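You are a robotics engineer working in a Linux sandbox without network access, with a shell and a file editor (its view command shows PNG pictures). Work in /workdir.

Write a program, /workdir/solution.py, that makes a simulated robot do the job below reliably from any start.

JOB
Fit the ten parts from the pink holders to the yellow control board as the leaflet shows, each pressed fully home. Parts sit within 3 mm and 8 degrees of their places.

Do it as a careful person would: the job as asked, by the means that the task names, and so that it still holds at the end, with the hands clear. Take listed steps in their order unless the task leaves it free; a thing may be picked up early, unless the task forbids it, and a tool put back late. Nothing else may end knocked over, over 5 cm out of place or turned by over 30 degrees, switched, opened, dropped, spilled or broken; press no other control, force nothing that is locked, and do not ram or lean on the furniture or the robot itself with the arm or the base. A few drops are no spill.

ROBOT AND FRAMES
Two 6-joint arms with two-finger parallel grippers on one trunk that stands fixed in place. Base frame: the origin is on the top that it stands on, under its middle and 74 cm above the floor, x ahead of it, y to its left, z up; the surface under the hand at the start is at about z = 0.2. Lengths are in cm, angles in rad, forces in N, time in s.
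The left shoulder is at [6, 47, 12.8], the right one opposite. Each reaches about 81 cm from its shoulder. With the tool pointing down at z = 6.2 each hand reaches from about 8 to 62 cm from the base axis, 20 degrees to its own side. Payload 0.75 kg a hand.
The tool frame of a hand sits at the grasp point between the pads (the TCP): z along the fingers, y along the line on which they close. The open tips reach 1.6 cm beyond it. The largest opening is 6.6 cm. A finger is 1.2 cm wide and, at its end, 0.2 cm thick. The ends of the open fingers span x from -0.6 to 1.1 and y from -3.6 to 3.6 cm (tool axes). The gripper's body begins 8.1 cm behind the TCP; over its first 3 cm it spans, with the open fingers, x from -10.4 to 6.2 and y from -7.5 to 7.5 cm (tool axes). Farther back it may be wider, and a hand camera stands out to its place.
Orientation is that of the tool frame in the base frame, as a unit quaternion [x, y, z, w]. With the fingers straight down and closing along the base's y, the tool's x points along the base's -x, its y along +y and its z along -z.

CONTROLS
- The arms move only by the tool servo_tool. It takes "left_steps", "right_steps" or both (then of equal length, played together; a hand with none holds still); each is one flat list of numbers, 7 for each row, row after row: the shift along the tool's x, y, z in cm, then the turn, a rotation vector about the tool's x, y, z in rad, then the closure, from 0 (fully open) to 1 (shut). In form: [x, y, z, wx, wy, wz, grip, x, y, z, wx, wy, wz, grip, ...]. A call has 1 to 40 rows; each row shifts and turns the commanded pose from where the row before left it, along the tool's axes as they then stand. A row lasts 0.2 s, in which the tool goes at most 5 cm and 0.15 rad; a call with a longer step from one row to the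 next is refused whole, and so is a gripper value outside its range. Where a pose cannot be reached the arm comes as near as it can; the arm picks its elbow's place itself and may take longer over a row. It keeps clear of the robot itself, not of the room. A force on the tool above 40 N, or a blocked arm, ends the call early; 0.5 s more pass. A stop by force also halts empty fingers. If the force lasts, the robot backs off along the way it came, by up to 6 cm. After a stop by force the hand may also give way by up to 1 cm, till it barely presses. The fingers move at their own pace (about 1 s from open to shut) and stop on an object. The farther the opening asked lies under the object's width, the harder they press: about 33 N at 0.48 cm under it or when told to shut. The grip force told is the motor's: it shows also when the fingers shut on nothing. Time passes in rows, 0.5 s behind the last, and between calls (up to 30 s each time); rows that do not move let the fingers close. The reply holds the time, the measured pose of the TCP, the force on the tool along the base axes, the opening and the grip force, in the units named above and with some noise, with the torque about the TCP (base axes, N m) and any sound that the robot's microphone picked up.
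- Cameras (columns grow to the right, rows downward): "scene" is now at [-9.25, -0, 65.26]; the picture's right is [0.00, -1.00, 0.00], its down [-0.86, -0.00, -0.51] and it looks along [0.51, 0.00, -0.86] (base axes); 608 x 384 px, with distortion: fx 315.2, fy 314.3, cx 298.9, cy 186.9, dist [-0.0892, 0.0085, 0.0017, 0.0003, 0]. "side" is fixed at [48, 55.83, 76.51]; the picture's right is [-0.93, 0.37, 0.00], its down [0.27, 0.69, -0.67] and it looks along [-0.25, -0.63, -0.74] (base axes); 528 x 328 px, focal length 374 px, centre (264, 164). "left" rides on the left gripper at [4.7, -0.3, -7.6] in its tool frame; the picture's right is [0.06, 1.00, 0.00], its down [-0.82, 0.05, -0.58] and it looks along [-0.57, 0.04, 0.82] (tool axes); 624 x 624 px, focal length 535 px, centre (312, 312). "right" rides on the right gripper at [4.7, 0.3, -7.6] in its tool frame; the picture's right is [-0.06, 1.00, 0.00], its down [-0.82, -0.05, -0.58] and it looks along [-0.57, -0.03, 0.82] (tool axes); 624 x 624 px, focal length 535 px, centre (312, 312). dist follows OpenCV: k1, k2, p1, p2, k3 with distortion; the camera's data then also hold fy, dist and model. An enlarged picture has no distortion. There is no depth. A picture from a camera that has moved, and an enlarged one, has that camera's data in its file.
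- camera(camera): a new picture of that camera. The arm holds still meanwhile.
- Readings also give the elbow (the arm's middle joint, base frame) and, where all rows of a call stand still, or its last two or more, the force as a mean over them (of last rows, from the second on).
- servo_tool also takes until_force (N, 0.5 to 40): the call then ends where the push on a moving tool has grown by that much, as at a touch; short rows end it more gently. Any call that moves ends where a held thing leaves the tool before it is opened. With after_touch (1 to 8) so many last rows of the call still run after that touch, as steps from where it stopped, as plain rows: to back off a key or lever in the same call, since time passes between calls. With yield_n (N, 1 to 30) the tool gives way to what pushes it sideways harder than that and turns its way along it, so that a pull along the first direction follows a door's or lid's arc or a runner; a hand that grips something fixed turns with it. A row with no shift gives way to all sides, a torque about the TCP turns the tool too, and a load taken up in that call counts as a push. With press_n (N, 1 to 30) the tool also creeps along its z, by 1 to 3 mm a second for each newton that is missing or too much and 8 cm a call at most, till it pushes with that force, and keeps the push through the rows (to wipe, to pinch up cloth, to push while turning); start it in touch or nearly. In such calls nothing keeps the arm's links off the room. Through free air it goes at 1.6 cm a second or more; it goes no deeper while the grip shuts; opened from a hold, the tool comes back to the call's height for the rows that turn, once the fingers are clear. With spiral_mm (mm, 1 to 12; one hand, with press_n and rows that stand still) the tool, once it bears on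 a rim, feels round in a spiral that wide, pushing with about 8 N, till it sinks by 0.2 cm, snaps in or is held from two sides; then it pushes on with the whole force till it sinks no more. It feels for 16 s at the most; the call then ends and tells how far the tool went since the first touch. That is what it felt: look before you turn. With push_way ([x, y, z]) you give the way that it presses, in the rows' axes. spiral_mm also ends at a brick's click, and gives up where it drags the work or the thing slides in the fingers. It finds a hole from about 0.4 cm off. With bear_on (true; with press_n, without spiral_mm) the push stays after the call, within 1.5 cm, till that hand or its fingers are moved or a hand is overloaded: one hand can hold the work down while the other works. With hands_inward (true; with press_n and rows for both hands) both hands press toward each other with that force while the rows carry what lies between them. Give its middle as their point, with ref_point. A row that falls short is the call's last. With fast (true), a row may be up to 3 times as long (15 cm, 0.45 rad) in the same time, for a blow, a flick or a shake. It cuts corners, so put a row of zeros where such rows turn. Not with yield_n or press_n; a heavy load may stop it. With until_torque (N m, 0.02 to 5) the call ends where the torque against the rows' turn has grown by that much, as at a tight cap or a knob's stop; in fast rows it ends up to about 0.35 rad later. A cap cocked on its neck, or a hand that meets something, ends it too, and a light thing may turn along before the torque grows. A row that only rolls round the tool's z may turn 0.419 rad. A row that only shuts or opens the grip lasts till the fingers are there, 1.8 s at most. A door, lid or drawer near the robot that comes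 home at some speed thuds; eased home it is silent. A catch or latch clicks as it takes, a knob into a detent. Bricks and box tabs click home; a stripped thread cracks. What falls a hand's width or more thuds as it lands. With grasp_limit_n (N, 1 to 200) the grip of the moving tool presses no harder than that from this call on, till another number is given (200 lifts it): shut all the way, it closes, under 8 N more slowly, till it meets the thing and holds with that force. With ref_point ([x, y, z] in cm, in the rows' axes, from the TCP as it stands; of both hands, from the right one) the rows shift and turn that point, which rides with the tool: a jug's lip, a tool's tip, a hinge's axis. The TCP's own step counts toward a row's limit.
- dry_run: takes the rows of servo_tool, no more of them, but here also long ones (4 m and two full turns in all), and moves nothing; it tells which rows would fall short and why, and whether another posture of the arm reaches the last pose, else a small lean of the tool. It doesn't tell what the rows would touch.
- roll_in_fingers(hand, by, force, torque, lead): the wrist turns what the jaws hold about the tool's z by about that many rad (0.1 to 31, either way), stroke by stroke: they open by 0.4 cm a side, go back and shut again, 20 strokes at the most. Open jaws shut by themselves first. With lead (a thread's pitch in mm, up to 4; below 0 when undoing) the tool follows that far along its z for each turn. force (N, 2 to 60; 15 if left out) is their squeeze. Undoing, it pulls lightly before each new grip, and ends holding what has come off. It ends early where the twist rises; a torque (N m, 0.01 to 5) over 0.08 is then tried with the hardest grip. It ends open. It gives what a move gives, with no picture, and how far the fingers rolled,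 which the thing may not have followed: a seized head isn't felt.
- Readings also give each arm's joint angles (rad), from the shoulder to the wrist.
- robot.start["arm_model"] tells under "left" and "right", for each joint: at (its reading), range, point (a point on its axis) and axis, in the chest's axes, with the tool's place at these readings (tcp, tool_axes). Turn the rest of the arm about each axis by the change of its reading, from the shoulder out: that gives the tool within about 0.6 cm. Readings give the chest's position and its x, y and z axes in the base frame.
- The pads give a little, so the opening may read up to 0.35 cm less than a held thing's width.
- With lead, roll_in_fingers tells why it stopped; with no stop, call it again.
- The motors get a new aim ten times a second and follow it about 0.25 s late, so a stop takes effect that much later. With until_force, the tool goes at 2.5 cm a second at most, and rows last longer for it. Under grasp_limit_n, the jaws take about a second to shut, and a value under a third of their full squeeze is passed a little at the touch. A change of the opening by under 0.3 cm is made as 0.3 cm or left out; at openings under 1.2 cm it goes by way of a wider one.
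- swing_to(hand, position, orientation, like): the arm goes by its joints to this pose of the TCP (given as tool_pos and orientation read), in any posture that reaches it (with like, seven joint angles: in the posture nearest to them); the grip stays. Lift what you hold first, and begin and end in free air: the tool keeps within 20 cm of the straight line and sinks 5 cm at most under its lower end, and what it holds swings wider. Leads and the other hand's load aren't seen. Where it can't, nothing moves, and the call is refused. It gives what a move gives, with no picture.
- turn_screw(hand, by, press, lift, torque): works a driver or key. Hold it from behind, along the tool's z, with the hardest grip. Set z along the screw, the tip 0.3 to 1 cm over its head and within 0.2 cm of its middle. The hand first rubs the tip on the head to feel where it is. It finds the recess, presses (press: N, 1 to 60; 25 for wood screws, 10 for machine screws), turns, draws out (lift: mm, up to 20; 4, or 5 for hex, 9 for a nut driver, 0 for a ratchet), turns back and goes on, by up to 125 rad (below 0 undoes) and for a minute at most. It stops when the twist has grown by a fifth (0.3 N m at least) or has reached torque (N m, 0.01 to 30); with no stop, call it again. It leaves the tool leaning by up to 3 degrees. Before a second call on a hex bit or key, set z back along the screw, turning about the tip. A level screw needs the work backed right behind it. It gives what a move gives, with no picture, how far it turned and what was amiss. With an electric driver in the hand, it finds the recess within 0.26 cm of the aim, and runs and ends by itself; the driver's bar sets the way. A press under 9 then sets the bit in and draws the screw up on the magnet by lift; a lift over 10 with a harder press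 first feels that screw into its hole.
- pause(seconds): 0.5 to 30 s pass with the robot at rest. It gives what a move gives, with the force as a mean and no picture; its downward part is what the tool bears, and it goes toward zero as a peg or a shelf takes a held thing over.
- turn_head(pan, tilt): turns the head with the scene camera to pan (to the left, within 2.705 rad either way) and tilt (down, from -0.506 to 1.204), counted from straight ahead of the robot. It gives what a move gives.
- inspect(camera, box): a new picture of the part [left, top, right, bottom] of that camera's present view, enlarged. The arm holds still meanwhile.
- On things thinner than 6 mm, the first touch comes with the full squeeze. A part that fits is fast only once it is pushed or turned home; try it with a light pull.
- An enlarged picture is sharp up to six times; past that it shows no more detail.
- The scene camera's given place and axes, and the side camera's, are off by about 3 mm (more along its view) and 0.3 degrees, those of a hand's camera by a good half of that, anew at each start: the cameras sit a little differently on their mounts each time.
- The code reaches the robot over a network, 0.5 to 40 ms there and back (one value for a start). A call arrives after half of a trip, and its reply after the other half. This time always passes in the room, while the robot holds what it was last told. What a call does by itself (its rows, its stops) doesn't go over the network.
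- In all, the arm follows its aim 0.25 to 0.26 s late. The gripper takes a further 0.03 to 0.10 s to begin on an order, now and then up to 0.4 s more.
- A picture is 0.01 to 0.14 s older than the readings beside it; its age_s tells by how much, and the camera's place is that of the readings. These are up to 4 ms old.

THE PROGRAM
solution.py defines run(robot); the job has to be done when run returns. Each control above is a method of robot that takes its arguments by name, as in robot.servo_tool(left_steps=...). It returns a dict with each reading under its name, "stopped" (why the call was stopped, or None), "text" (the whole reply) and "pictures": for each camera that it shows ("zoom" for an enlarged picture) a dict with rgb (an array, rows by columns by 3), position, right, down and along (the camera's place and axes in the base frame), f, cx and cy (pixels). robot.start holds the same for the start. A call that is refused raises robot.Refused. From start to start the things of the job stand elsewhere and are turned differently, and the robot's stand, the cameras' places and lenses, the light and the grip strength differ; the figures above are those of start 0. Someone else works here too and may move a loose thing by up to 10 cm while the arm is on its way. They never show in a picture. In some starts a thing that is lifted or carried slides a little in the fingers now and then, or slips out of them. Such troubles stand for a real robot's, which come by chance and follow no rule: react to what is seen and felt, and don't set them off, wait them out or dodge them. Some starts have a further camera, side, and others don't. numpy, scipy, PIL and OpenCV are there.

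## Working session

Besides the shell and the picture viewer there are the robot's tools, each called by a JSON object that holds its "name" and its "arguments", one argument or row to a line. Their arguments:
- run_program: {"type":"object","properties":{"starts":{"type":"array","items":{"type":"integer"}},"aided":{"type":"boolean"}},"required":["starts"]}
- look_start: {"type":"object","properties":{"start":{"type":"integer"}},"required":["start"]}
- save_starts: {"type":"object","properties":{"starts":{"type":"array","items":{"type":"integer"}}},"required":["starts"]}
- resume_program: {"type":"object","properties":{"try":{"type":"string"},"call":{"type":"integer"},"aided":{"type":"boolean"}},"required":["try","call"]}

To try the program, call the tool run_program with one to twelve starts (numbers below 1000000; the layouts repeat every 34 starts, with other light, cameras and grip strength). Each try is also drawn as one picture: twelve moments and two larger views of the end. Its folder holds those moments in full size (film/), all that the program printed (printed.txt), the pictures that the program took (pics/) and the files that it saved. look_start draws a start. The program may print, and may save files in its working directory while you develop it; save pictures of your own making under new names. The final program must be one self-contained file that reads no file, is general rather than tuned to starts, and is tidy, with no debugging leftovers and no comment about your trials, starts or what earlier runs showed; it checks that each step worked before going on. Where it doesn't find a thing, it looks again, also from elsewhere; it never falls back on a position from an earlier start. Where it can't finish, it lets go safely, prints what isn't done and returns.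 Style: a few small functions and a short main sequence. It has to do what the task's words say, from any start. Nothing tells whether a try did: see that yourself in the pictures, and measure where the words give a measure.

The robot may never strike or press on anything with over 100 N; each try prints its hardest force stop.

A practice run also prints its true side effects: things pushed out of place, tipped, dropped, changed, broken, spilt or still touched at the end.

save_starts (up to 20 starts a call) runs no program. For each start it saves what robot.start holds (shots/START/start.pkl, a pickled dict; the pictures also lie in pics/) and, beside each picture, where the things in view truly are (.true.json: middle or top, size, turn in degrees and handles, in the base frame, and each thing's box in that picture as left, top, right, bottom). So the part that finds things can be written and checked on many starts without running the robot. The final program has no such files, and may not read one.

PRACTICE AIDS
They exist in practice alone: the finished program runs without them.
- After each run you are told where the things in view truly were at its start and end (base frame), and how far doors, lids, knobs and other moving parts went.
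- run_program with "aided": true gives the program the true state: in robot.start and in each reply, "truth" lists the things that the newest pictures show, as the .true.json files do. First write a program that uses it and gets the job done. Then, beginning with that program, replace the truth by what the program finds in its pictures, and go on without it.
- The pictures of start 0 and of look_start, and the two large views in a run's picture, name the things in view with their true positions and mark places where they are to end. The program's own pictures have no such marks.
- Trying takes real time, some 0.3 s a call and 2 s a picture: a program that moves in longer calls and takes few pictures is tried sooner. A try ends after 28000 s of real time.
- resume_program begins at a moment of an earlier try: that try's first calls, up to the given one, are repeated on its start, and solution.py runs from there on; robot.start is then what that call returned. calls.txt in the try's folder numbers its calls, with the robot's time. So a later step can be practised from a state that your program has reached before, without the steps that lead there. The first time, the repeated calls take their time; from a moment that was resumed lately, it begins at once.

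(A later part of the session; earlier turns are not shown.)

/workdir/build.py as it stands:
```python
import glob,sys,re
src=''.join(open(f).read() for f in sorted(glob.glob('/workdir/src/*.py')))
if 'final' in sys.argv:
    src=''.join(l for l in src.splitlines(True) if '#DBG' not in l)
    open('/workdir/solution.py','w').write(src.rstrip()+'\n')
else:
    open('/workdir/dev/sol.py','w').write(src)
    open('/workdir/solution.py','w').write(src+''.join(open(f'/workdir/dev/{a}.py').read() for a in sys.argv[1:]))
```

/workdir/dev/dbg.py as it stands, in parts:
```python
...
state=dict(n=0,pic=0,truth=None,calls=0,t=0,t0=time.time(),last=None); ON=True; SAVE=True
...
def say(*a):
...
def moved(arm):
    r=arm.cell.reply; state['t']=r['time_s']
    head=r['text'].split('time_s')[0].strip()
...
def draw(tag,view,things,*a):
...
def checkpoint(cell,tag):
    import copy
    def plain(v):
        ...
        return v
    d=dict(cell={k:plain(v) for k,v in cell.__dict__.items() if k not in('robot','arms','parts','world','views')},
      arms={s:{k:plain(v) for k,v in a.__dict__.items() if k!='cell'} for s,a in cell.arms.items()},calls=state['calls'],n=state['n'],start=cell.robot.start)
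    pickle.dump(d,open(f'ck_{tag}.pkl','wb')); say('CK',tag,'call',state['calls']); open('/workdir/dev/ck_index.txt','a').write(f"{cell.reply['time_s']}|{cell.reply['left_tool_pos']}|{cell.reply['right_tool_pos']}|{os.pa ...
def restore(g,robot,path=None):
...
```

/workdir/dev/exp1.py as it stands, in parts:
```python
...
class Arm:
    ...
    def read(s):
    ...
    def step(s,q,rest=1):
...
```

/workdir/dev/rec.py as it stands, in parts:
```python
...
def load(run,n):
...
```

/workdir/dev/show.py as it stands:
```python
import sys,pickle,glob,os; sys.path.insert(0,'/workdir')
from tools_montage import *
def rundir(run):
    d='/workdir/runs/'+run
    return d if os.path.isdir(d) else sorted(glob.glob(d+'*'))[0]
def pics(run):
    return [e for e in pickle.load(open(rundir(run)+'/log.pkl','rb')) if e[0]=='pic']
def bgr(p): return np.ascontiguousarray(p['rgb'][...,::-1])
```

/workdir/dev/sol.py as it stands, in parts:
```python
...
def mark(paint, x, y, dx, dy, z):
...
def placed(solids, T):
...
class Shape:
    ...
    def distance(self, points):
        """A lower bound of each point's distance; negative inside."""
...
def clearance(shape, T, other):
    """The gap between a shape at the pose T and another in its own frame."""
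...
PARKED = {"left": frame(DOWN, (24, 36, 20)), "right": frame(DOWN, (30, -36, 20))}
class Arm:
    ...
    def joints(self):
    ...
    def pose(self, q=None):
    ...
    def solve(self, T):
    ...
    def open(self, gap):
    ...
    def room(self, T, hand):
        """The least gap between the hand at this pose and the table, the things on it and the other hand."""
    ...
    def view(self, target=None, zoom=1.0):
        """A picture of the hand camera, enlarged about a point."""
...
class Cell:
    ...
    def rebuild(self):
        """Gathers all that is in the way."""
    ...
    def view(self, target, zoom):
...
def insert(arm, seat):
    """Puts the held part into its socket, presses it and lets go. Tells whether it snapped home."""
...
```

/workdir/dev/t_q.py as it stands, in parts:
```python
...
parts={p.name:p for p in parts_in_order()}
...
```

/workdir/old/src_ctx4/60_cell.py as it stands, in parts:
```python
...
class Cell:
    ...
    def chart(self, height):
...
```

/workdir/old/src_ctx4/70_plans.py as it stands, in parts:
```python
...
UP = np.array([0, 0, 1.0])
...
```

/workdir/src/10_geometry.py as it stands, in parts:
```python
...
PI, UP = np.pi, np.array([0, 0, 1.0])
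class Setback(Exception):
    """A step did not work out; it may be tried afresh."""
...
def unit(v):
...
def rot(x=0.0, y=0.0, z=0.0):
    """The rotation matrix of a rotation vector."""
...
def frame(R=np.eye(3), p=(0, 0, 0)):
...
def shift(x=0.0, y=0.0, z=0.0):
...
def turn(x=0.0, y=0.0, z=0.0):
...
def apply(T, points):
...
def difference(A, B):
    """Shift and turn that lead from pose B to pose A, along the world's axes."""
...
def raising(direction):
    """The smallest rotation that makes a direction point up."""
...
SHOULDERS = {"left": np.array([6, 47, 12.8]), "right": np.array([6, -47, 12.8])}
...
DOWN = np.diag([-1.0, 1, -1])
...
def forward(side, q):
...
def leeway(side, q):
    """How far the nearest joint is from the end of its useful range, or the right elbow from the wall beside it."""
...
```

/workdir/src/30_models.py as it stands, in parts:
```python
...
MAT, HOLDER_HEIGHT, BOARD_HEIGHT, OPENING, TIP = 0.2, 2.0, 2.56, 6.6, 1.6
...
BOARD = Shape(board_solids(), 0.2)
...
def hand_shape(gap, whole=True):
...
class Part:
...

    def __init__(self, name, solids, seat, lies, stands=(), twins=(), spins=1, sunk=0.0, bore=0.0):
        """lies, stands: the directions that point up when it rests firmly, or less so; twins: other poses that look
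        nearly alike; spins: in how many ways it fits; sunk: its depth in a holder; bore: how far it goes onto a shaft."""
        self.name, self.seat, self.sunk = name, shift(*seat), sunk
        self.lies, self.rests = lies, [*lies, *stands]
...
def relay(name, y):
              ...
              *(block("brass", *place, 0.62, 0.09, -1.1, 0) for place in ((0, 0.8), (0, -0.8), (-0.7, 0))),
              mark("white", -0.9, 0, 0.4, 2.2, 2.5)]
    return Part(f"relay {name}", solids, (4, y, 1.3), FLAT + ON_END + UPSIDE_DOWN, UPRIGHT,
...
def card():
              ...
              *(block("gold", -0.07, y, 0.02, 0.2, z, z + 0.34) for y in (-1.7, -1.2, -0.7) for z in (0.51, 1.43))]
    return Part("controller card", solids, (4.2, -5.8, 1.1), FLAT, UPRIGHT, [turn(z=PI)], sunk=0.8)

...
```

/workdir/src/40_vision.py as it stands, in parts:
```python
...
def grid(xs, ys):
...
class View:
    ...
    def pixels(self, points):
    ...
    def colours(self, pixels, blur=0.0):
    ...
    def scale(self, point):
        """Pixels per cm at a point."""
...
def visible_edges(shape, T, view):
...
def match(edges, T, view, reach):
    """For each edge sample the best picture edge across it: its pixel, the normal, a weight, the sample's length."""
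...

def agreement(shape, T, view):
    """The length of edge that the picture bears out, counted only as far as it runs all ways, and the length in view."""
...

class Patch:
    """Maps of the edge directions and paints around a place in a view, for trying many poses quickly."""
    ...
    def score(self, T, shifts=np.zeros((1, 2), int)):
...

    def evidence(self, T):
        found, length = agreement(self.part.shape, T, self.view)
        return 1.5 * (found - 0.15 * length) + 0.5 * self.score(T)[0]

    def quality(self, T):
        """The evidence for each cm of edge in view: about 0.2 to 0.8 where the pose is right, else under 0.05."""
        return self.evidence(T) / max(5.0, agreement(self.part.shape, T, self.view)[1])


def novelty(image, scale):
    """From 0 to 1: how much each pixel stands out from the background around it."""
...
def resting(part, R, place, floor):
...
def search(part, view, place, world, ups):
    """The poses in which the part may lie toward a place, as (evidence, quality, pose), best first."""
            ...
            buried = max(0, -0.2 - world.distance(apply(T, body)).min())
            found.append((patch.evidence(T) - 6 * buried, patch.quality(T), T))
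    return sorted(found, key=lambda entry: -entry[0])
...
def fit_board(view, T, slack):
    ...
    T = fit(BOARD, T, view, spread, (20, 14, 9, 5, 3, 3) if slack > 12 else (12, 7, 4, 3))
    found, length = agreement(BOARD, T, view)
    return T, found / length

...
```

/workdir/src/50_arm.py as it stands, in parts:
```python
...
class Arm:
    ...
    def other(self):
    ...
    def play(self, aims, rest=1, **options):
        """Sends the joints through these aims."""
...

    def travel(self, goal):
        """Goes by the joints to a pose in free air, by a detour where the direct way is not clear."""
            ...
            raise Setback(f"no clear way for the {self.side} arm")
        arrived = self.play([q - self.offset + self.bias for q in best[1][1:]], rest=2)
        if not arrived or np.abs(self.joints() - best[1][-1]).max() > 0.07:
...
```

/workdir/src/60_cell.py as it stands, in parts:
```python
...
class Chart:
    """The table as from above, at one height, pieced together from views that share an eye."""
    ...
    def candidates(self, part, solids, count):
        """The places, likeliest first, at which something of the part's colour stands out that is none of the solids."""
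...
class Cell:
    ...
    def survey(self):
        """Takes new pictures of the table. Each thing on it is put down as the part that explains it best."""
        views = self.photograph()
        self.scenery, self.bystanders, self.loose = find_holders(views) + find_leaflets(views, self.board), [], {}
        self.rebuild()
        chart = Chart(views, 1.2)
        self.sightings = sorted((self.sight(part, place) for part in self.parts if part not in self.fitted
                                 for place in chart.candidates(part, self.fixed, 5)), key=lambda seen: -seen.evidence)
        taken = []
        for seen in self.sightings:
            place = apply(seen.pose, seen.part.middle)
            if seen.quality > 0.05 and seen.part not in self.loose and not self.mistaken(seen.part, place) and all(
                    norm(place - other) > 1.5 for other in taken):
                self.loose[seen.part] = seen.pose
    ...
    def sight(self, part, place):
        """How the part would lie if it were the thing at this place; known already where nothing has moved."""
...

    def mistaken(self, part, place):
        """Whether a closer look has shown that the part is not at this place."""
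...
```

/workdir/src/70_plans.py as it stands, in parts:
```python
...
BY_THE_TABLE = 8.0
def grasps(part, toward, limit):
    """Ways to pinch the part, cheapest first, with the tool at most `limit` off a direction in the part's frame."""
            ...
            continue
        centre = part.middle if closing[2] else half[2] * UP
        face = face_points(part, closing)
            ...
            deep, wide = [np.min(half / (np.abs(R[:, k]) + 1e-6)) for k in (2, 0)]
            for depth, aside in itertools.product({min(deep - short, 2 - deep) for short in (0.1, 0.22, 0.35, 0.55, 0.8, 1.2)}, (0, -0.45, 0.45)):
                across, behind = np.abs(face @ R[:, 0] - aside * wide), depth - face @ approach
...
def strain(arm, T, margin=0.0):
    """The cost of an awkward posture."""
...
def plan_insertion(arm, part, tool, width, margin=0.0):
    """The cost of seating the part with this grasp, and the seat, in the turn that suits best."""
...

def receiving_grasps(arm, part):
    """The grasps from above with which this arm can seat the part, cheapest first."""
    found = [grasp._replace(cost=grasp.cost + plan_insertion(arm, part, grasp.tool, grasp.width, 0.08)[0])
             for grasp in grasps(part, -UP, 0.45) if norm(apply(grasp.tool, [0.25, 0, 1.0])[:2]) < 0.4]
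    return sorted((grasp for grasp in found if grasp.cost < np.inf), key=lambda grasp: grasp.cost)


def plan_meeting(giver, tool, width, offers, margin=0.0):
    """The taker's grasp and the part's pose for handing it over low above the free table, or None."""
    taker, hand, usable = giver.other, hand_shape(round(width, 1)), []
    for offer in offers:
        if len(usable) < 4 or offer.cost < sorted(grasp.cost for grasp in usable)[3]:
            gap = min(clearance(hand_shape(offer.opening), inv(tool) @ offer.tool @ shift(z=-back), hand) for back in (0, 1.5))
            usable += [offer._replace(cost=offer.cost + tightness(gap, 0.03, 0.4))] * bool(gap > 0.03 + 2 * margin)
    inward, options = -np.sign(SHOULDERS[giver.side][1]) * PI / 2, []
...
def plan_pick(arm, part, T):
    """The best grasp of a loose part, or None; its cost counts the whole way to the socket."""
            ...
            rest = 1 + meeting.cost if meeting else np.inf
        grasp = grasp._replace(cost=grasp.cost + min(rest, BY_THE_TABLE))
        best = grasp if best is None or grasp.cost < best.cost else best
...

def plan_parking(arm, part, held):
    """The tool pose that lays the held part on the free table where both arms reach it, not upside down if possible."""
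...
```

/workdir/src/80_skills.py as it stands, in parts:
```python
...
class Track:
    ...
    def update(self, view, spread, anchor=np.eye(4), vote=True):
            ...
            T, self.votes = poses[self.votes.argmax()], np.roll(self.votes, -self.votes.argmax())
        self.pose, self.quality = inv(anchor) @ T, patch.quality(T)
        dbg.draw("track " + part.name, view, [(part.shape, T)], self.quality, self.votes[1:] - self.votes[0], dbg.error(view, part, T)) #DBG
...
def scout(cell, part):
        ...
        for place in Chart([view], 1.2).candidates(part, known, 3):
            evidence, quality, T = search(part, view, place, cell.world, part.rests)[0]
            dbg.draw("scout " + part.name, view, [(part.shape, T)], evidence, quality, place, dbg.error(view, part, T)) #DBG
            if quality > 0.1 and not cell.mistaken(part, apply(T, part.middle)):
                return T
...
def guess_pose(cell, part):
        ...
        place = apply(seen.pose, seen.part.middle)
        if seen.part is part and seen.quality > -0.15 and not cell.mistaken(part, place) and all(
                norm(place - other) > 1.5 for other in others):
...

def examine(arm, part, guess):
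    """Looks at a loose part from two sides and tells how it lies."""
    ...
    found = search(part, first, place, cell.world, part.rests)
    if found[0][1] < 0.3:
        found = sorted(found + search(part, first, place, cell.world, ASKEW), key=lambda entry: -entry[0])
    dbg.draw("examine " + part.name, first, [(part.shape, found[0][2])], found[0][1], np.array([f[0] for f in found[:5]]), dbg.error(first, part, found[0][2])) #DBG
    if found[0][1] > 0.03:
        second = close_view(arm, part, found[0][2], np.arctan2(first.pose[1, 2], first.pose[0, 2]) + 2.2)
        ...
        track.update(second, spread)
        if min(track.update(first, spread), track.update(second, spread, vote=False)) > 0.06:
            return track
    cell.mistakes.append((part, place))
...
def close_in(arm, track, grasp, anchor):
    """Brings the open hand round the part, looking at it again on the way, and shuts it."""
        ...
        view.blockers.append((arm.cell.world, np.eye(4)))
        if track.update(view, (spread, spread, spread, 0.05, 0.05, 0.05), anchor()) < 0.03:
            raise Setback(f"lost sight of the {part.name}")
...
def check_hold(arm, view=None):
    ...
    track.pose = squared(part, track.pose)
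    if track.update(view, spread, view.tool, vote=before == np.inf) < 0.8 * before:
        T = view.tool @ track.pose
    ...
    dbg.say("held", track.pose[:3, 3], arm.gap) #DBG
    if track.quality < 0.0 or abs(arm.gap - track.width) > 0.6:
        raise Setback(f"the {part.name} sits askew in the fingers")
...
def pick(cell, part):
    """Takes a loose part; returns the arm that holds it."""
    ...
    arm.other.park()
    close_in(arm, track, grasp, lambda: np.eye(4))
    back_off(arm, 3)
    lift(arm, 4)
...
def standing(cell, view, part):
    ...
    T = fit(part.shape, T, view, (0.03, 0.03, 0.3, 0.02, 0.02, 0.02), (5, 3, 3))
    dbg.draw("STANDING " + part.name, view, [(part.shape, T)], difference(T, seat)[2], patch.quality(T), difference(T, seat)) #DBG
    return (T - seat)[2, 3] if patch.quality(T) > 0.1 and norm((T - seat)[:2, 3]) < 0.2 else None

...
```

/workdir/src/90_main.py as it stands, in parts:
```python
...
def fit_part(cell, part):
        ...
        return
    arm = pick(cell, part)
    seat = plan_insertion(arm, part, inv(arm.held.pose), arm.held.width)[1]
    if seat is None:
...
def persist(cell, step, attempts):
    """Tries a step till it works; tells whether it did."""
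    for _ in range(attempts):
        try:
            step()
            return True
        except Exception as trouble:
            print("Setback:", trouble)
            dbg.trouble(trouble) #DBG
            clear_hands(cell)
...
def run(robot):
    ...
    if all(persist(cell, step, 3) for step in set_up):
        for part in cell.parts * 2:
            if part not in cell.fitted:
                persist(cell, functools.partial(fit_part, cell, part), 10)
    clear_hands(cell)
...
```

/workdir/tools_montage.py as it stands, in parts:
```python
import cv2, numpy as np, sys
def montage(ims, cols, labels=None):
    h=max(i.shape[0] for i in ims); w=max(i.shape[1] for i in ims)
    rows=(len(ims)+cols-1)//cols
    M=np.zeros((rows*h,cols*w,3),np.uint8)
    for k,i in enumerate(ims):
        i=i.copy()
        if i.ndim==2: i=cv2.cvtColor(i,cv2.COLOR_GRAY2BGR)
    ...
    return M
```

View /workdir/tmp/a.png

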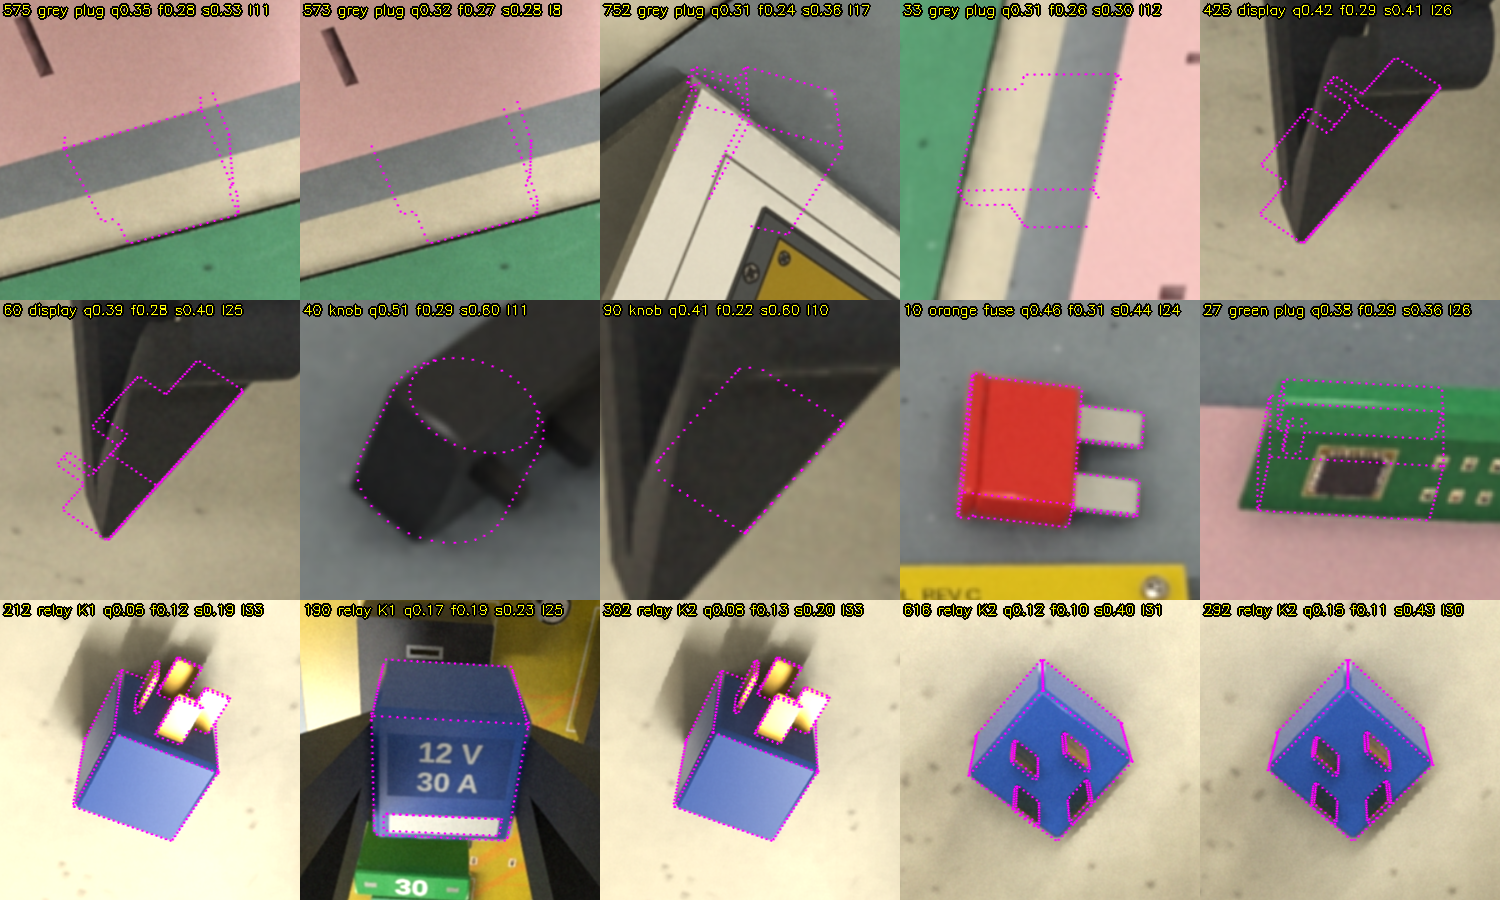

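```bash
cd /workdir && cat > dev/t_q3.py <<'EOF'
import sys,re,time; sys.path.insert(0,'/workdir/dev')
from t_q import *
def share(shape,T,view,thr,tol):
    points,steps=visible_edges(shape,T,view)[:2]
    if len(points)<10: return 0
    px=view.pixels(apply(T,points)); along=view.pixels(apply(T,points+steps))-px
    t=unit(along); n=t[:,::-1]*[1,-1]; k=max(1,view.scale(T[:3,3])/30)
    across=np.arange(-tol-1,tol+1.1)*k
    pts=px[:,None,None]+across[None,:,None,None]*n[:,None,None]+(np.array([-1,0,1])*k)[None,None,:,None]*t[:,None,None]
    L=np.log(view.colours(pts.reshape(len(px),-1,2),0.5*k).reshape(*pts.shape[:3],3)+20)
    gn=(((L[:,2:]-L[:,:-2]).mean(2)/2)**2).mean(-1); gt=(((L[:,1:-1,2]-L[:,1:-1,0])/2)**2).mean(-1)
    w=(gn/(gn+8*gt+thr**2)).max(1)
    lens=norm(along,axis=1)
    f,s=[np.linalg.det(n.T*(lens*x)@n) for x in (w,1)]
    return np.sqrt(max(f,0)/(s+1e-6))
rows=pickle.load(open('/workdir/tmp/q.pkl','rb')); out=[]
cfg=[(.02,1),(.03,1),(.012,1),(.02,2)]
for run,n,kind,name,good,q,e in rows:
    v,r=load(run,n); out.append([share(parts[name].shape,r['T'][0],v,*c) for c in cfg])
out=np.array(out)
for name in parts:
    for kinds in (('sighting',),('examine','scout','track')):
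        g=np.array([r[3]==name and r[4] and r[2] in kinds for r in rows]); b=np.array([r[3]==name and not r[4] and r[2] in kinds for r in rows])
        print(f'{name:16s}{kinds[0]:9s} good min',out[g].min(0),'med',np.median(out[g],0),' bad max',out[b].max(0) if b.any() else '', np.median(out[b],0) if b.any() else '')
EOF
time python3 dev/t_q3.py
```

```text
green fuse      sighting  good min [0.79 0.76 0.82 0.81] med [0.81 0.78 0.83 0.83]  bad max [0.64 0.59 0.67 0.68] [0.45 0.4  0.49 0.55]
green fuse      examine   good min [0.67 0.63 0.7  0.74] med [0.81 0.78 0.82 0.82]  bad max  
red fuse        sighting  good min [0.84 0.82 0.85 0.86] med [0.84 0.82 0.85 0.86]  bad max [0.84 0.83 0.85 0.86] [0.84 0.82 0.85 0.86]
red fuse        examine   good min [0.69 0.66 0.71 0.74] med [0.75 0.73 0.77 0.8 ]  bad max  
orange fuse     sighting  good min [0.79 0.76 0.81 0.81] med [0.83 0.8  0.85 0.85]  bad max [0.84 0.83 0.85 0.87] [0.37 0.34 0.41 0.44]
orange fuse     examine   good min [0.71 0.69 0.72 0.78] med [0.78 0.75 0.8  0.82]  bad max [0.08 0.04 0.13 0.1 ] [0.08 0.04 0.13 0.1 ]
relay K1        sighting  good min [0.69 0.65 0.71 0.71] med [0.78 0.75 0.8  0.81]  bad max  
relay K1        examine   good min [0.7  0.66 0.73 0.75] med [0.79 0.75 0.81 0.85]  bad max  
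relay K2        sighting  good min [0.69 0.65 0.71 0.71] med [0.76 0.73 0.79 0.79]  bad max  
relay K2        examine   good min [0.65 0.62 0.68 0.71] med [0.8  0.77 0.82 0.83]  bad max  
controller card sighting  good min [0.76 0.73 0.79 0.8 ] med [0.81 0.79 0.83 0.84]  bad max [0.4  0.36 0.44 0.45] [0.19 0.14 0.25 0.22]
controller card examine   good min [0.52 0.48 0.55 0.6 ] med [0.66 0.63 0.68 0.71]  bad max [0.06 0.04 0.09 0.07] [0.06 0.04 0.09 0.07]
green plug      sighting  good min [0.77 0.73 0.8  0.79] med [0.78 0.73 0.81 0.8 ]  bad max [0.65 0.61 0.67 0.68] [0.28 0.26 0.31 0.32]
green plug      examine   good min [0.77 0.73 0.8  0.79] med [0.86 0.83 0.87 0.88]  bad max  
grey plug       sighting  good min [0.59 0.52 0.64 0.64] med [0.61 0.55 0.67 0.69]  bad max [0.36 0.32 0.4  0.39] [0.24 0.18 0.3  0.27]
grey plug       examine   good min [0.58 0.53 0.62 0.65] med [0.76 0.71 0.79 0.81]  bad max [0.36 0.31 0.41 0.4 ] [0.23 0.18 0.29 0.26]
display         sighting  good min [0.73 0.7  0.75 0.76] med [0.78 0.75 0.8  0.82]  bad max [0.59 0.56 0.63 0.63] [0.31 0.27 0.37 0.35]
display         examine   good min [0.78 0.74 0.8  0.82] med [0.86 0.84 0.87 0.89]  bad max  
knob            sighting  good min [0.81 0.78 0.84 0.83] med [0.89 0.87 0.9  0.9 ]  bad max [0.52 0.49 0.56 0.58] [0.38 0.34 0.44 0.43]
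knob            examine   good min [0.77 0.75 0.78 0.81] med [0.82 0.8  0.83 0.86]  bad max  
real	0m33.895s
user	0m33.475s
sys	0m0.328s
```

```bash
cd /workdir && cat > dev/t_way.py <<'EOF'
import sys; sys.path.insert(0,'/workdir/dev')
from t_plan import *
from show import rundir
run,ck,call=sys.argv[1],sys.argv[2],int(sys.argv[3])
cell=dbg.restore(vars(sol),None,f'{rundir(run)}/ck_{ck}.pkl')
J=np.loadtxt(rundir(run)+'/joints.txt')
for s,a in cell.arms.items():
    r=J[(J[:,0]<=call)&(J[:,1]==(s=='left'))][-1]; a.aim=r[2:8]; T=forward(s,r[8:14])
    cell.reply=dict(cell.reply,**{s+'_tool_pos':T[:3,3],s+'_orientation':Rotation.from_matrix(T[:3,:3]).as_quat(),s+'_finger_gap':3.0}); print(s,r[8:14],T[:3,3],T[:3,2],a.room(a.pose(),a.hand))
self=cell.arms[sys.argv[4]]; goal=PARKED[self.side]; start=self.pose()
high = [shift(z=max(2, 14 - T[2, 3])) @ T for T in (start, goal)]
middle = frame(DOWN, (24, SHOULDERS[self.side][1] / 3, 18))
for stops in ([], high[:1], high[1:], high, [middle], [high[0], middle, high[1]]):
    path = [self.joints()] + [self.solve(T) for T in stops + [goal]]
    samples = np.vstack([np.linspace(a, b, 3 + int(np.abs(b - a) @ [20, 20, 15, 8, 8, 4]))[1:] for a, b in zip(path, path[1:])])
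    print(len(stops),min(leeway(self.side, q - self.offset) for q in samples),min(self.room(self.pose(q), self.hand) for q in samples),len(samples))
print(self.solve(goal))
EOF
python3 dev/t_way.py 028_start1 part4_476 512 right
```

```text
left [-0.99  1.01  0.89 -0.95  1.83  2.75] [17.72  0.12 10.32] [-0.89 -0.07 -0.45] 2.3561192
right [ 1.7   0.23  2.17 -1.9   0.71 -2.87] [12.73 -5.13 11.95] [ 0.52  0.74 -0.42] 2.9204764
0 0.13137208781029627 0.042749763 75
1 -0.017056475384448433 0.41125965 77
1 0.1241958801592915 -0.06703758 79
2 -0.017056475384448433 0.4066105 82
1 0.15804402830173725 -0.063013434 90
3 -0.017056475384448433 0.07017267 95
[ 0.42 -0.13  1.8   0.    1.47  0.42]
```

```bash
cd /workdir && python3 - <<'EOF'
def edit(p,*pairs):
    s=open(p).read()
    for a,b in pairs:
        assert s.count(a)==1,(p,a,s.count(a))
        s=s.replace(a,b)
    open(p,'w').write(s)
open('dev/ed.py','w').write('''def edit(p,*pairs):
    p='/workdir/src/'+p if '/' not in p else p
    s=open(p).read()
    for a,b in pairs:
        assert s.count(a)==1,(p,a,s.count(a))
        s=s.replace(a,b)
    open(p,'w').write(s)
def swap(p,start,end,new):
    """replace from the line `start` up to (not including) `end`"""
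    p='/workdir/src/'+p; s=open(p).read()
    assert s.count(start)==1,(p,start,s.count(start))
    i=s.index(start); j=s.index(end,i+1) if end else len(s)
    open(p,'w').write(s[:i]+new+s[j:])
''')
import sys; sys.path.insert(0,'dev')
from ed import *
# ---- vision
swap('40_vision.py','def agreement(','class Patch:','''def balanced_share(normals, lengths, shares):
    """The share of the edges that is found, which is high only if they are found running all ways."""
    found, shown = [np.linalg.det(normals.T * (lengths * share) @ normals) for share in (shares, 1)]
    return np.sqrt(max(found, 0) / (shown + 1e-6))


def agreement(shape, T, view):
    """The share of the edges that the picture bears out in the right colours, and their length in view, in cm."""
    edges = visible_edges(shape, T, view)
    if len(edges[0]) < 10:
        return 0.0, 0.0
    targets, normals, weights, lengths = match(edges, T, view, 4)
    scale = view.scale(T[:3, 3])
    error = ((targets - view.pixels(apply(T, edges[0]))) * normals).sum(1) / max(1, scale / 35)
    return balanced_share(normals, lengths, weights * np.exp(-error**2 / 2)), lengths.sum() / scale


def quality(shape, T, view):
    """The share of the edges that the picture shows in any colour: over 0.5 where the pose is right, else under 0.4."""
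    points, steps = visible_edges(shape, T, view)[:2]
    if len(points) < 10:
        return 0.0
    pixels, pitch = view.pixels(apply(T, points)), max(1, view.scale(T[:3, 3]) / 30)
    along = view.pixels(apply(T, points + steps)) - pixels
    normals = unit(along[:, ::-1] * [1, -1])
    window = grid(np.arange(-1, 2), np.arange(-2, 3)).reshape(-1, 2) * pitch @ np.stack([unit(along), normals], 1)
    light = np.log(view.colours(pixels[:, None] + window, pitch / 2) + 20).reshape(-1, 5, 3, 3)
    across = (((light[:, 2:] - light[:, :-2]).mean(2) / 2) ** 2).mean(2)
    aslant = (((light[:, 1:-1, 2] - light[:, 1:-1, 0]) / 2) ** 2).mean(2)
    return balanced_share(normals, norm(along, axis=1), (across / (across + 8 * aslant + 0.02**2)).max(1))


''')
swap('40_vision.py','    def evidence(self, T):','def novelty','''    def evidence(self, T):
        """How much speaks for a pose, roughly in cm of edge."""
        share, length = agreement(self.part.shape, T, self.view)
        return length * (1.2 * (share - 0.15) + 0.6 * (quality(self.part.shape, T, self.view) - 0.45)) + 0.5 * self.score(T)[0]


''')
edit('40_vision.py',('patch.quality(T), T))','quality(part.shape, T, view), T))'),
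 ('''    found, length = agreement(BOARD, T, view)
    return T, found / length''','''    return T, agreement(BOARD, T, view)[0]'''))
edit('30_models.py',('mark("white", -0.9, 0, 0.4, 2.2, 2.5)','mark("white", -0.9, 0, 0.4, 2.12, 2.5)'))
# ---- travel
swap('50_arm.py','    def travel(self, goal):','        arrived = self.play(','''    def detours(self, goal):
        """Lists of poses by way of which the hand might go to the goal, simplest first."""
        side = np.sign(SHOULDERS[self.side][1])
        ends = [[[], [shift(z=max(2, 14 - T[2, 3])) @ T], [T @ shift(z=-8)], [shift(y=9 * side) @ T]] for T in (self.pose(), goal)]
        ways = [first + middle + last for middle in ([], [frame(DOWN, (24, 16 * side, 18))], [PARKED[self.side]])
                for first in ends[0] for last in ends[1]]
        return sorted(ways, key=len)

    def travel(self, goal):
        """Goes by the joints to a pose in free air, by a detour where the direct way is not clear."""
        needed = min(3.0 if self.held else 1.5, self.room(self.pose(), self.hand) - 0.3, self.room(goal, self.hand) - 0.3)
        best = (min(needed, 0.5) - 1e-6, None)
        for stops in self.detours(goal):
            path = [self.joints()] + [self.solve(T) for T in stops + [goal]]
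            samples = np.vstack([np.linspace(a, b, 3 + int(np.abs(b - a) @ [20, 20, 15, 8, 8, 4]))[1:]
                                 for a, b in zip(path, path[1:])])
            if min(leeway(self.side, q - self.offset) for q in samples) < min(-0.05, leeway(self.side, self.aim) - 0.02):
                continue
            rooms = list(itertools.takewhile(lambda room: room > best[0], (self.room(self.pose(q), self.hand) for q in samples)))
            best = (min(rooms), path) if len(rooms) == len(samples) else best
            if best[1] and best[0] >= needed:
                break
        if best[1] is None:
            raise Setback(f"no clear way for the {self.side} arm")
''')
# ---- cell
swap('60_cell.py','        chart = Chart(views, 1.2)\n        self.sightings','        taken = []','''        chart, hands = Chart(views, 1.2), [solid for arm in self.arms.values() for solid in placed(arm.hand.solids, arm.pose())]
        fresh = [self.sight(part, place) for part in self.parts if part not in self.fitted
                 for place in chart.candidates(part, self.fixed + hands, 5)]
        hidden = [seen._replace(evidence=min(seen.evidence, 4)) for seen in self.sightings
                  if seen.quality > 0.55 and seen.part not in self.fitted
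                  and not any(new.part is seen.part and norm(new.place - seen.place) < 0.3 for new in fresh)]
        self.sightings = sorted(fresh + hidden, key=lambda seen: -seen.evidence)
''')
edit('60_cell.py',('''            if seen.quality > 0.05 and seen.part not in self.loose and not self.mistaken(seen.part, place) and all(
                    norm(place - other) > 1.5 for other in taken):''','''            if (seen.evidence > 2 and seen.quality > 0.42 and seen.part not in self.loose
                    and not self.mistaken(seen.part, place) and all(norm(place - other) > 1.5 for other in taken)):'''),
('''Each thing on it is put down as the part that explains it best."""''','''Each thing on it is put down as the part that explains it best.

        What was seen before and is not seen now may be hidden, and still counts for a little."""'''),
('''    def mistaken(self''','''    def forget(self, place):
        self.sightings = [seen for seen in self.sightings if norm((apply(seen.pose, seen.part.middle) - place)[:2]) > 2]

    def mistaken(self'''))
# ---- plans
edit('70_plans.py',('''            gap = min(clearance(hand_shape(offer.opening), inv(tool) @ offer.tool @ shift(z=-back), hand) for back in (0, 1.5))
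''','''            gap = min(clearance(hand_shape(round(opening, 1)), inv(tool) @ offer.tool @ shift(z=-back), hand)
                      for opening, back in ((offer.width, 0), (offer.opening, 0), (offer.opening, 1.5)))
'''),
('''        grasp = grasp._replace(cost=grasp.cost + min(rest, BY_THE_TABLE))''','''        grasp = grasp._replace(cost=grasp.cost + min(rest, BY_THE_TABLE + layings(part, grasp.tool, grasp.width)[0][0]))'''))
swap('70_plans.py','def receiving_grasps','def plan_meeting','''def receiving_grasps(arm, part):
    """The grasps from above with which this arm can seat the part, cheapest first."""
    found, known = [], {}
    for grasp in grasps(part, -UP, 0.45):
        if norm(apply(grasp.tool, [0.25, 0, 1.0])[:2]) < 0.7:
            kind = tuple((grasp.tool[2] if len(part.spins) > 1 else grasp.tool.ravel()).round(2)) + (grasp.width,)
            if kind not in known:
                known[kind] = plan_insertion(arm, part, grasp.tool, grasp.width, 0.08)[0]
            found += [grasp._replace(cost=grasp.cost + known[kind])] * bool(known[kind] < np.inf)
    return sorted(found, key=lambda grasp: grasp.cost)


''')
swap('70_plans.py','def plan_parking',None,'''def layings(part, tool, width):
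    """Ways to set down the part from this grasp, cheapest first: cost, the part's direction that is up, its height.

    The part tips over onto the face that is lowest, which had better not be its top."""
    hand, found = hand_shape(round(min(width + 1.2, OPENING), 1)).corners, []
    spare = np.where(hand[:, 2] < 0, 1.0, 0.05)
    for lean in itertools.product((0, -0.25, 0.25, -0.5, 0.5, -0.7, 0.7), np.arange(-1.05, 1.1, 0.15)):
        up = tool[:3, :3] @ rot(*lean) @ -UP
        lowest = (part.shape.corners @ up).min()
        drop = max(0, lowest - (apply(tool, hand) @ up - spare).min())
        face = np.abs(up / part.body).argmax()
        fall = np.arccos(min(1, norm(up[:2]) if part.round and face < 2 else abs(up[face])))
        awkward = 5 * max(0, 0.3 - max(np.abs(up / part.body)[:2].max() * part.body[2] + up[2], -0.5)) * (up[2] < 0)
        found.append((3 * drop + 1.5 * fall + awkward + 0.5 * norm(lean) + 0.5 * (face == 1), up, MAT + drop - lowest))
    return sorted(found, key=lambda laying: laying[0])


def plan_parking(arm, part, held):
    """The tool pose that sets the held part down on the free table where both arms reach it."""
    cell, hand, options = arm.cell, hand_shape(round(min(arm.gap + 1.2, OPENING), 1)), []
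    spots = np.array([[x, y, 3.0] for x in (12, 15, 18, 21) for y in range(-16, 17, 4)])
    crowding = np.maximum(0, 5.5 - np.minimum(cell.world.distance(spots), cell.world.distance(spots - 2.5 * UP)))
    crowding += 0.08 * np.abs(spots[:, 1]) + 0.1 * np.abs(spots[:, 0] - 16)
    for cost, up, height in layings(part, inv(held), arm.gap)[:16]:
        for i, yaw in itertools.product(np.argsort(crowding)[:5], np.arange(12) * PI / 6):
            R = rot(z=yaw) @ raising(up)
            T = frame(R, [*(spots[i] - R @ part.middle)[:2], height]) @ inv(held)
            options.append((cost + crowding[i] + sum(strain(arm, pose) for pose in (T, shift(z=4) @ T, T @ shift(z=-4))), T))
    for cost, T in sorted(options, key=lambda option: option[0]):
        if cost < np.inf and min(clearance(hand, T @ shift(z=-back), cell.world) for back in (0, 4)) > 1:
            return T
    raise Setback(f"no room to lay the {part.name} down")


''')
# ---- skills
edit('80_skills.py',('self.pose, self.quality = inv(anchor) @ T, patch.quality(T)','self.pose, self.quality = inv(anchor) @ T, quality(part.shape, T, view)'),
('''            evidence, quality, T = search(part, view, place, cell.world, part.rests)[0]
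            dbg.draw("scout " + part.name, view, [(part.shape, T)], evidence, quality, place, dbg.error(view, part, T)) #DBG
            if quality > 0.1 and not''','''            evidence, share, T = search(part, view, place, cell.world, part.rests)[0]
            dbg.draw("scout " + part.name, view, [(part.shape, T)], evidence, share, place, dbg.error(view, part, T)) #DBG
            if evidence > 2 and share > 0.45 and not'''),
('seen.quality > -0.15 and','seen.evidence > 0 and'),
('if found[0][1] < 0.3:','if found[0][1] < 0.68:'),
('if found[0][1] > 0.03:','if found[0][1] > 0.4:'),
('''vote=False)) > 0.06:
            return track''','''vote=False)) > 0.48:
            if all(has_colour(cell, part, view, track.pose) for view in (first, second)):
                return track'''),
('''def examine(''','''def has_colour(cell, part, view, T):
    """Whether the thing at this pose is more like the part than like others of the same shape."""
    alike = [other for other in cell.parts if np.allclose(other.body, part.body)]
    best = max(alike, key=lambda other: Patch(other, view, apply(T, part.middle), 0.1).score(T)[0])
    return (best.shape.paint == part.shape.paint).all()


def examine('''),
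('anchor()) < 0.03:','anchor()) < 0.38:'),
('< 0.8 * before:','< min(0.85 * before, 0.7):'),
('''    if track.quality < 0.0 or abs(arm.gap - track.width) > 0.6:''','''    if track.quality < 0.3 or abs(arm.gap - track.width) > 0.7:'''),
('''    close_in(arm, track, grasp, lambda: np.eye(4))
''','''    cell.forget(apply(track.pose, part.middle))
    close_in(arm, track, grasp, lambda: np.eye(4))
'''),
('''difference(T, seat)[2], patch.quality(T), difference(T, seat)) #DBG
    return (T - seat)[2, 3] if patch.quality(T) > 0.1 and norm((T - seat)[:2, 3]) < 0.2 else None''','''difference(T, seat)[2], quality(part.shape, T, view), difference(T, seat), patch.evidence(T)) #DBG
    there = quality(part.shape, T, view) > 0.45 and patch.evidence(T) > 1 and norm((T - seat)[:2, 3]) < 0.2
    return (T - seat)[2, 3] if there else None'''))
edit('90_main.py',('    arm = pick(cell, part)\n','    arm = next((arm for arm in cell.arms.values() if arm.held and arm.held.part is part), None) or pick(cell, part)\n'))
EOF
grep -n "def grasps" -A 27 src/70_plans.py | head -5
```

```text
8:def grasps(part, toward, limit):
9-    """Ways to pinch the part, cheapest first, with the tool at most `limit` off a direction in the part's frame."""
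10-    half, found = part.body / 2, []
11-    sides = [(spin[:3, 0], part.body[0]) for spin in part.spins] if part.round else [
12-        (sign * axis, width) for axis, width in zip(np.eye(3)[:2], part.body) for sign in (1, -1)]
```

```bash
cd /workdir && python3 - <<'EOF'
import sys; sys.path.insert(0,'dev')
from ed import *
edit('70_plans.py',('''        awkward = 5 * max(0, 0.3 - max(np.abs(up / part.body)[:2].max() * part.body[2] + up[2], -0.5)) * (up[2] < 0)
''','''        awkward = 5 * np.clip(4 + 3 * np.abs(up / part.body)[:2].max() * part.body[2] / up[2], 0, 1) if up[2] < 0 else 0
'''),
('centre = part.middle if closing[2] else half[2] * UP','centre = part.middle if closing[2] else np.array([0, part.hold[0] * abs(closing[0]), half[2]])'),
('min(deep - short, 2 - deep)','min(deep - short, part.hold[1] - deep)'))
edit('30_models.py',('spins=1, sunk=0.0, bore=0.0):','spins=1, sunk=0.0, bore=0.0, hold=(0.0, 2.0)):'),
('''bore: how far it goes onto a shaft."""''','''bore: how far it goes onto a shaft;
        hold: where along its width to pinch it, and how far the fingers may reach over it."""'''),
('self.name, self.seat, self.sunk = name, shift(*seat), sunk','self.name, self.seat, self.sunk, self.hold = name, shift(*seat), sunk, hold'),
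('[turn(z=PI)], sunk=0.8)','[turn(z=PI)], sunk=0.8, hold=(-0.55, 3.0))'))
edit('/workdir/dev/dbg.py',("r=arm.cell.reply; state['t']=r['time_s']","r=arm.cell.reply; state['t']=r['time_s']; state['move']=state['calls']"),
("calls=state['calls'],n=state['n']","calls=state.get('move',0),n=state['n']"),("say('CK',tag,'call',state['calls'])","say('CK',tag,'call',state.get('move',0))"))
EOF
python3 build.py; cat > dev/t_lay.py <<'EOF'
import sys; sys.path.insert(0,'/workdir/dev')
from t_plan import *
dbg.say=lambda *a:None
cell=fresh(32.6,-1.8); rng=np.random.default_rng(0)
for k in (0,3,5,6,8,9):
    part=cell.parts[k]; cell.fitted=cell.parts[:k]; cell.rebuild()
    for up in ((0,0,-1),(0,0,1)):
        t=time.time(); T=resting(part,rot(z=rng.uniform(0,7))@raising(up),np.array([40,22,0]),MAT)
        arm=cell.arms['left']; g=plan_pick(arm,part,T); t=time.time()-t
        if not g: print(part.name,up,None); continue
        cell.reply['left_finger_gap']=g.width
        c,u,h=layings(part,g.tool,g.width)[0]
        try: P=plan_parking(arm,part,inv(g.tool)); res=((P@inv(g.tool))[2,:3],P[:3,2],P[:3,3],(apply(P@inv(g.tool),part.shape.corners)[:,2].min()))
        except Setback as e: res=e
        print(part.name,up,f'{g.cost:.1f} {t:.0f}s',g.width,g.tool[:3,2],g.tool[:3,3],f'lay {c:.1f}',*res)
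EOF
python3 dev/t_lay.py; for c in 786; do awk -v c=$c '$1<=c{x=$1}END{print x}' runs/028_start0/joints.txt; done; grep "CK part5" runs/028_start1/dbg.txt
```

```text
green fuse (0, 0, -1) 9.8 2s 2.9 [0. 0. 1.] [-0.25  0.    0.4 ] lay 1.7 [-0.78  0.   -0.62] [-0.39 -0.68 -0.62] [14.94 -0.1   1.91] 0.2922242096543548
green fuse (0, 0, 1) 0.6 0s 0.87 [ 0. -0. -1.] [ 0.   -0.25  1.74] lay 0.0 [0. 0. 1.] [ 0.  0. -1.] [15.   -0.25  3.19] 0.19999928244771614
relay K1 (0, 0, -1) 7.8 1s 2.6 [ 0. -0.  1.] [ 0.    0.25 -0.3 ] lay 1.8 [-0.2   0.86 -0.47] [-0.25 -0.84 -0.47] [15.27  0.72  3.11] 0.20000000000175744
relay K1 (0, 0, 1) 0.1 0s 2.6 [ 0. -0. -1.] [ 0.   -0.25  2.1 ] lay 0.0 [0. 0. 1.] [ 0.  0. -1.] [15.   -0.25  3.4 ] 0.19999950503536335
controller card (0, 0, -1) 9.7 1s 0.58 [ 0. -0.  1.] [ 0.  -0.8  1.4] lay 1.7 [ 0.64 -0.14 -0.75] [-0.44 -0.49 -0.75] [15.43 -0.69  2.28] 0.206542303593249
controller card (0, 0, 1) 8.1 3s 0.58 [ 0. -0. -1.] [ 0.  -0.8  1.9] lay 0.0 [0. 0. 1.] [ 0.  0. -1.] [15.  -0.8  2.9] 0.1999989280647516
green plug (0, 0, -1) 3.4 1s 3.0 [-0.2   0.    0.98] [-0.03  0.   -0.26] lay 2.1 [ 0.67  0.45 -0.59] [-0.41 -0.58 -0.71] [15.24  0.54  2.61] 0.36764178177866436
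green plug (0, 0, 1) 1.0 0s 1.4 [ 0. -0. -1.] [ 0.   -0.25  1.7 ] lay 0.0 [0. 0. 1.] [ 0.  0. -1.] [15.   -0.25  2.7 ] 0.19999920922809533
display (0, 0, -1) 10.2 2s 4.6 [0.2  0.   0.98] [-0.5   0.   -0.56] lay 1.9 [-0.84 -0.42 -0.36] [-0.54 -0.66 -0.52] [12.52  0.37  3.33] 0.37187454785595575
display (0, 0, 1) 1.1 1s 2.2 [ 0.   -0.2  -0.98] [ 0.   -0.02  1.83] lay 0.2 [0.   0.05 1.  ] [ 0.   -0.15 -0.99] [15.   -0.09  2.92] 0.19999999996498596
knob (0, 0, -1) 11.8 3s 2.01 [ 0. -0.  1.] [-0.22  0.13 -0.1 ] lay 3.7 [-0.86  0.01 -0.52] [-0.44 -0.74 -0.52] [12.44  0.5   2.79] 0.9609674448243508
knob (0, 0, 1) 8.0 10s 2.01 [ 0.  0. -1.] [ 0.25 -0.    1.7 ] lay 0.0 [-0.  0.  1.] [ 0.  0. -1.] [15.25 -0.    1.9 ] 0.19999956288080217
776
[873 1290s 1248r] CK part5_873 call 873
[1072 1461s 1460r] CK part5_1072 call 1072
```

```bash
cd /workdir && python3 - <<'EOF'
import sys; sys.path.insert(0,'dev')
from ed import *
edit('90_main.py',('''        for part in cell.parts * 2:
''','''        for part in cell.parts * 2:
            if dbg.again(part): continue #DBG
'''),('''    for _ in range(attempts):
        try:
            step()''','''    attempts = min(attempts, 6) #DBG
    for _ in range(attempts):
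        try:
            step()'''),
('''            print("Setback:", trouble)
''','''            print("Setback:", trouble)
'''))
open('dev/dbg.py','a').write('''
_seen=set()
def again(part):
    r=part.name in _seen; _seen.add(part.name); return r
''')
EOF
python3 build.py; rm -rf runs/028_start*/pics
```

```text
(no output)
```

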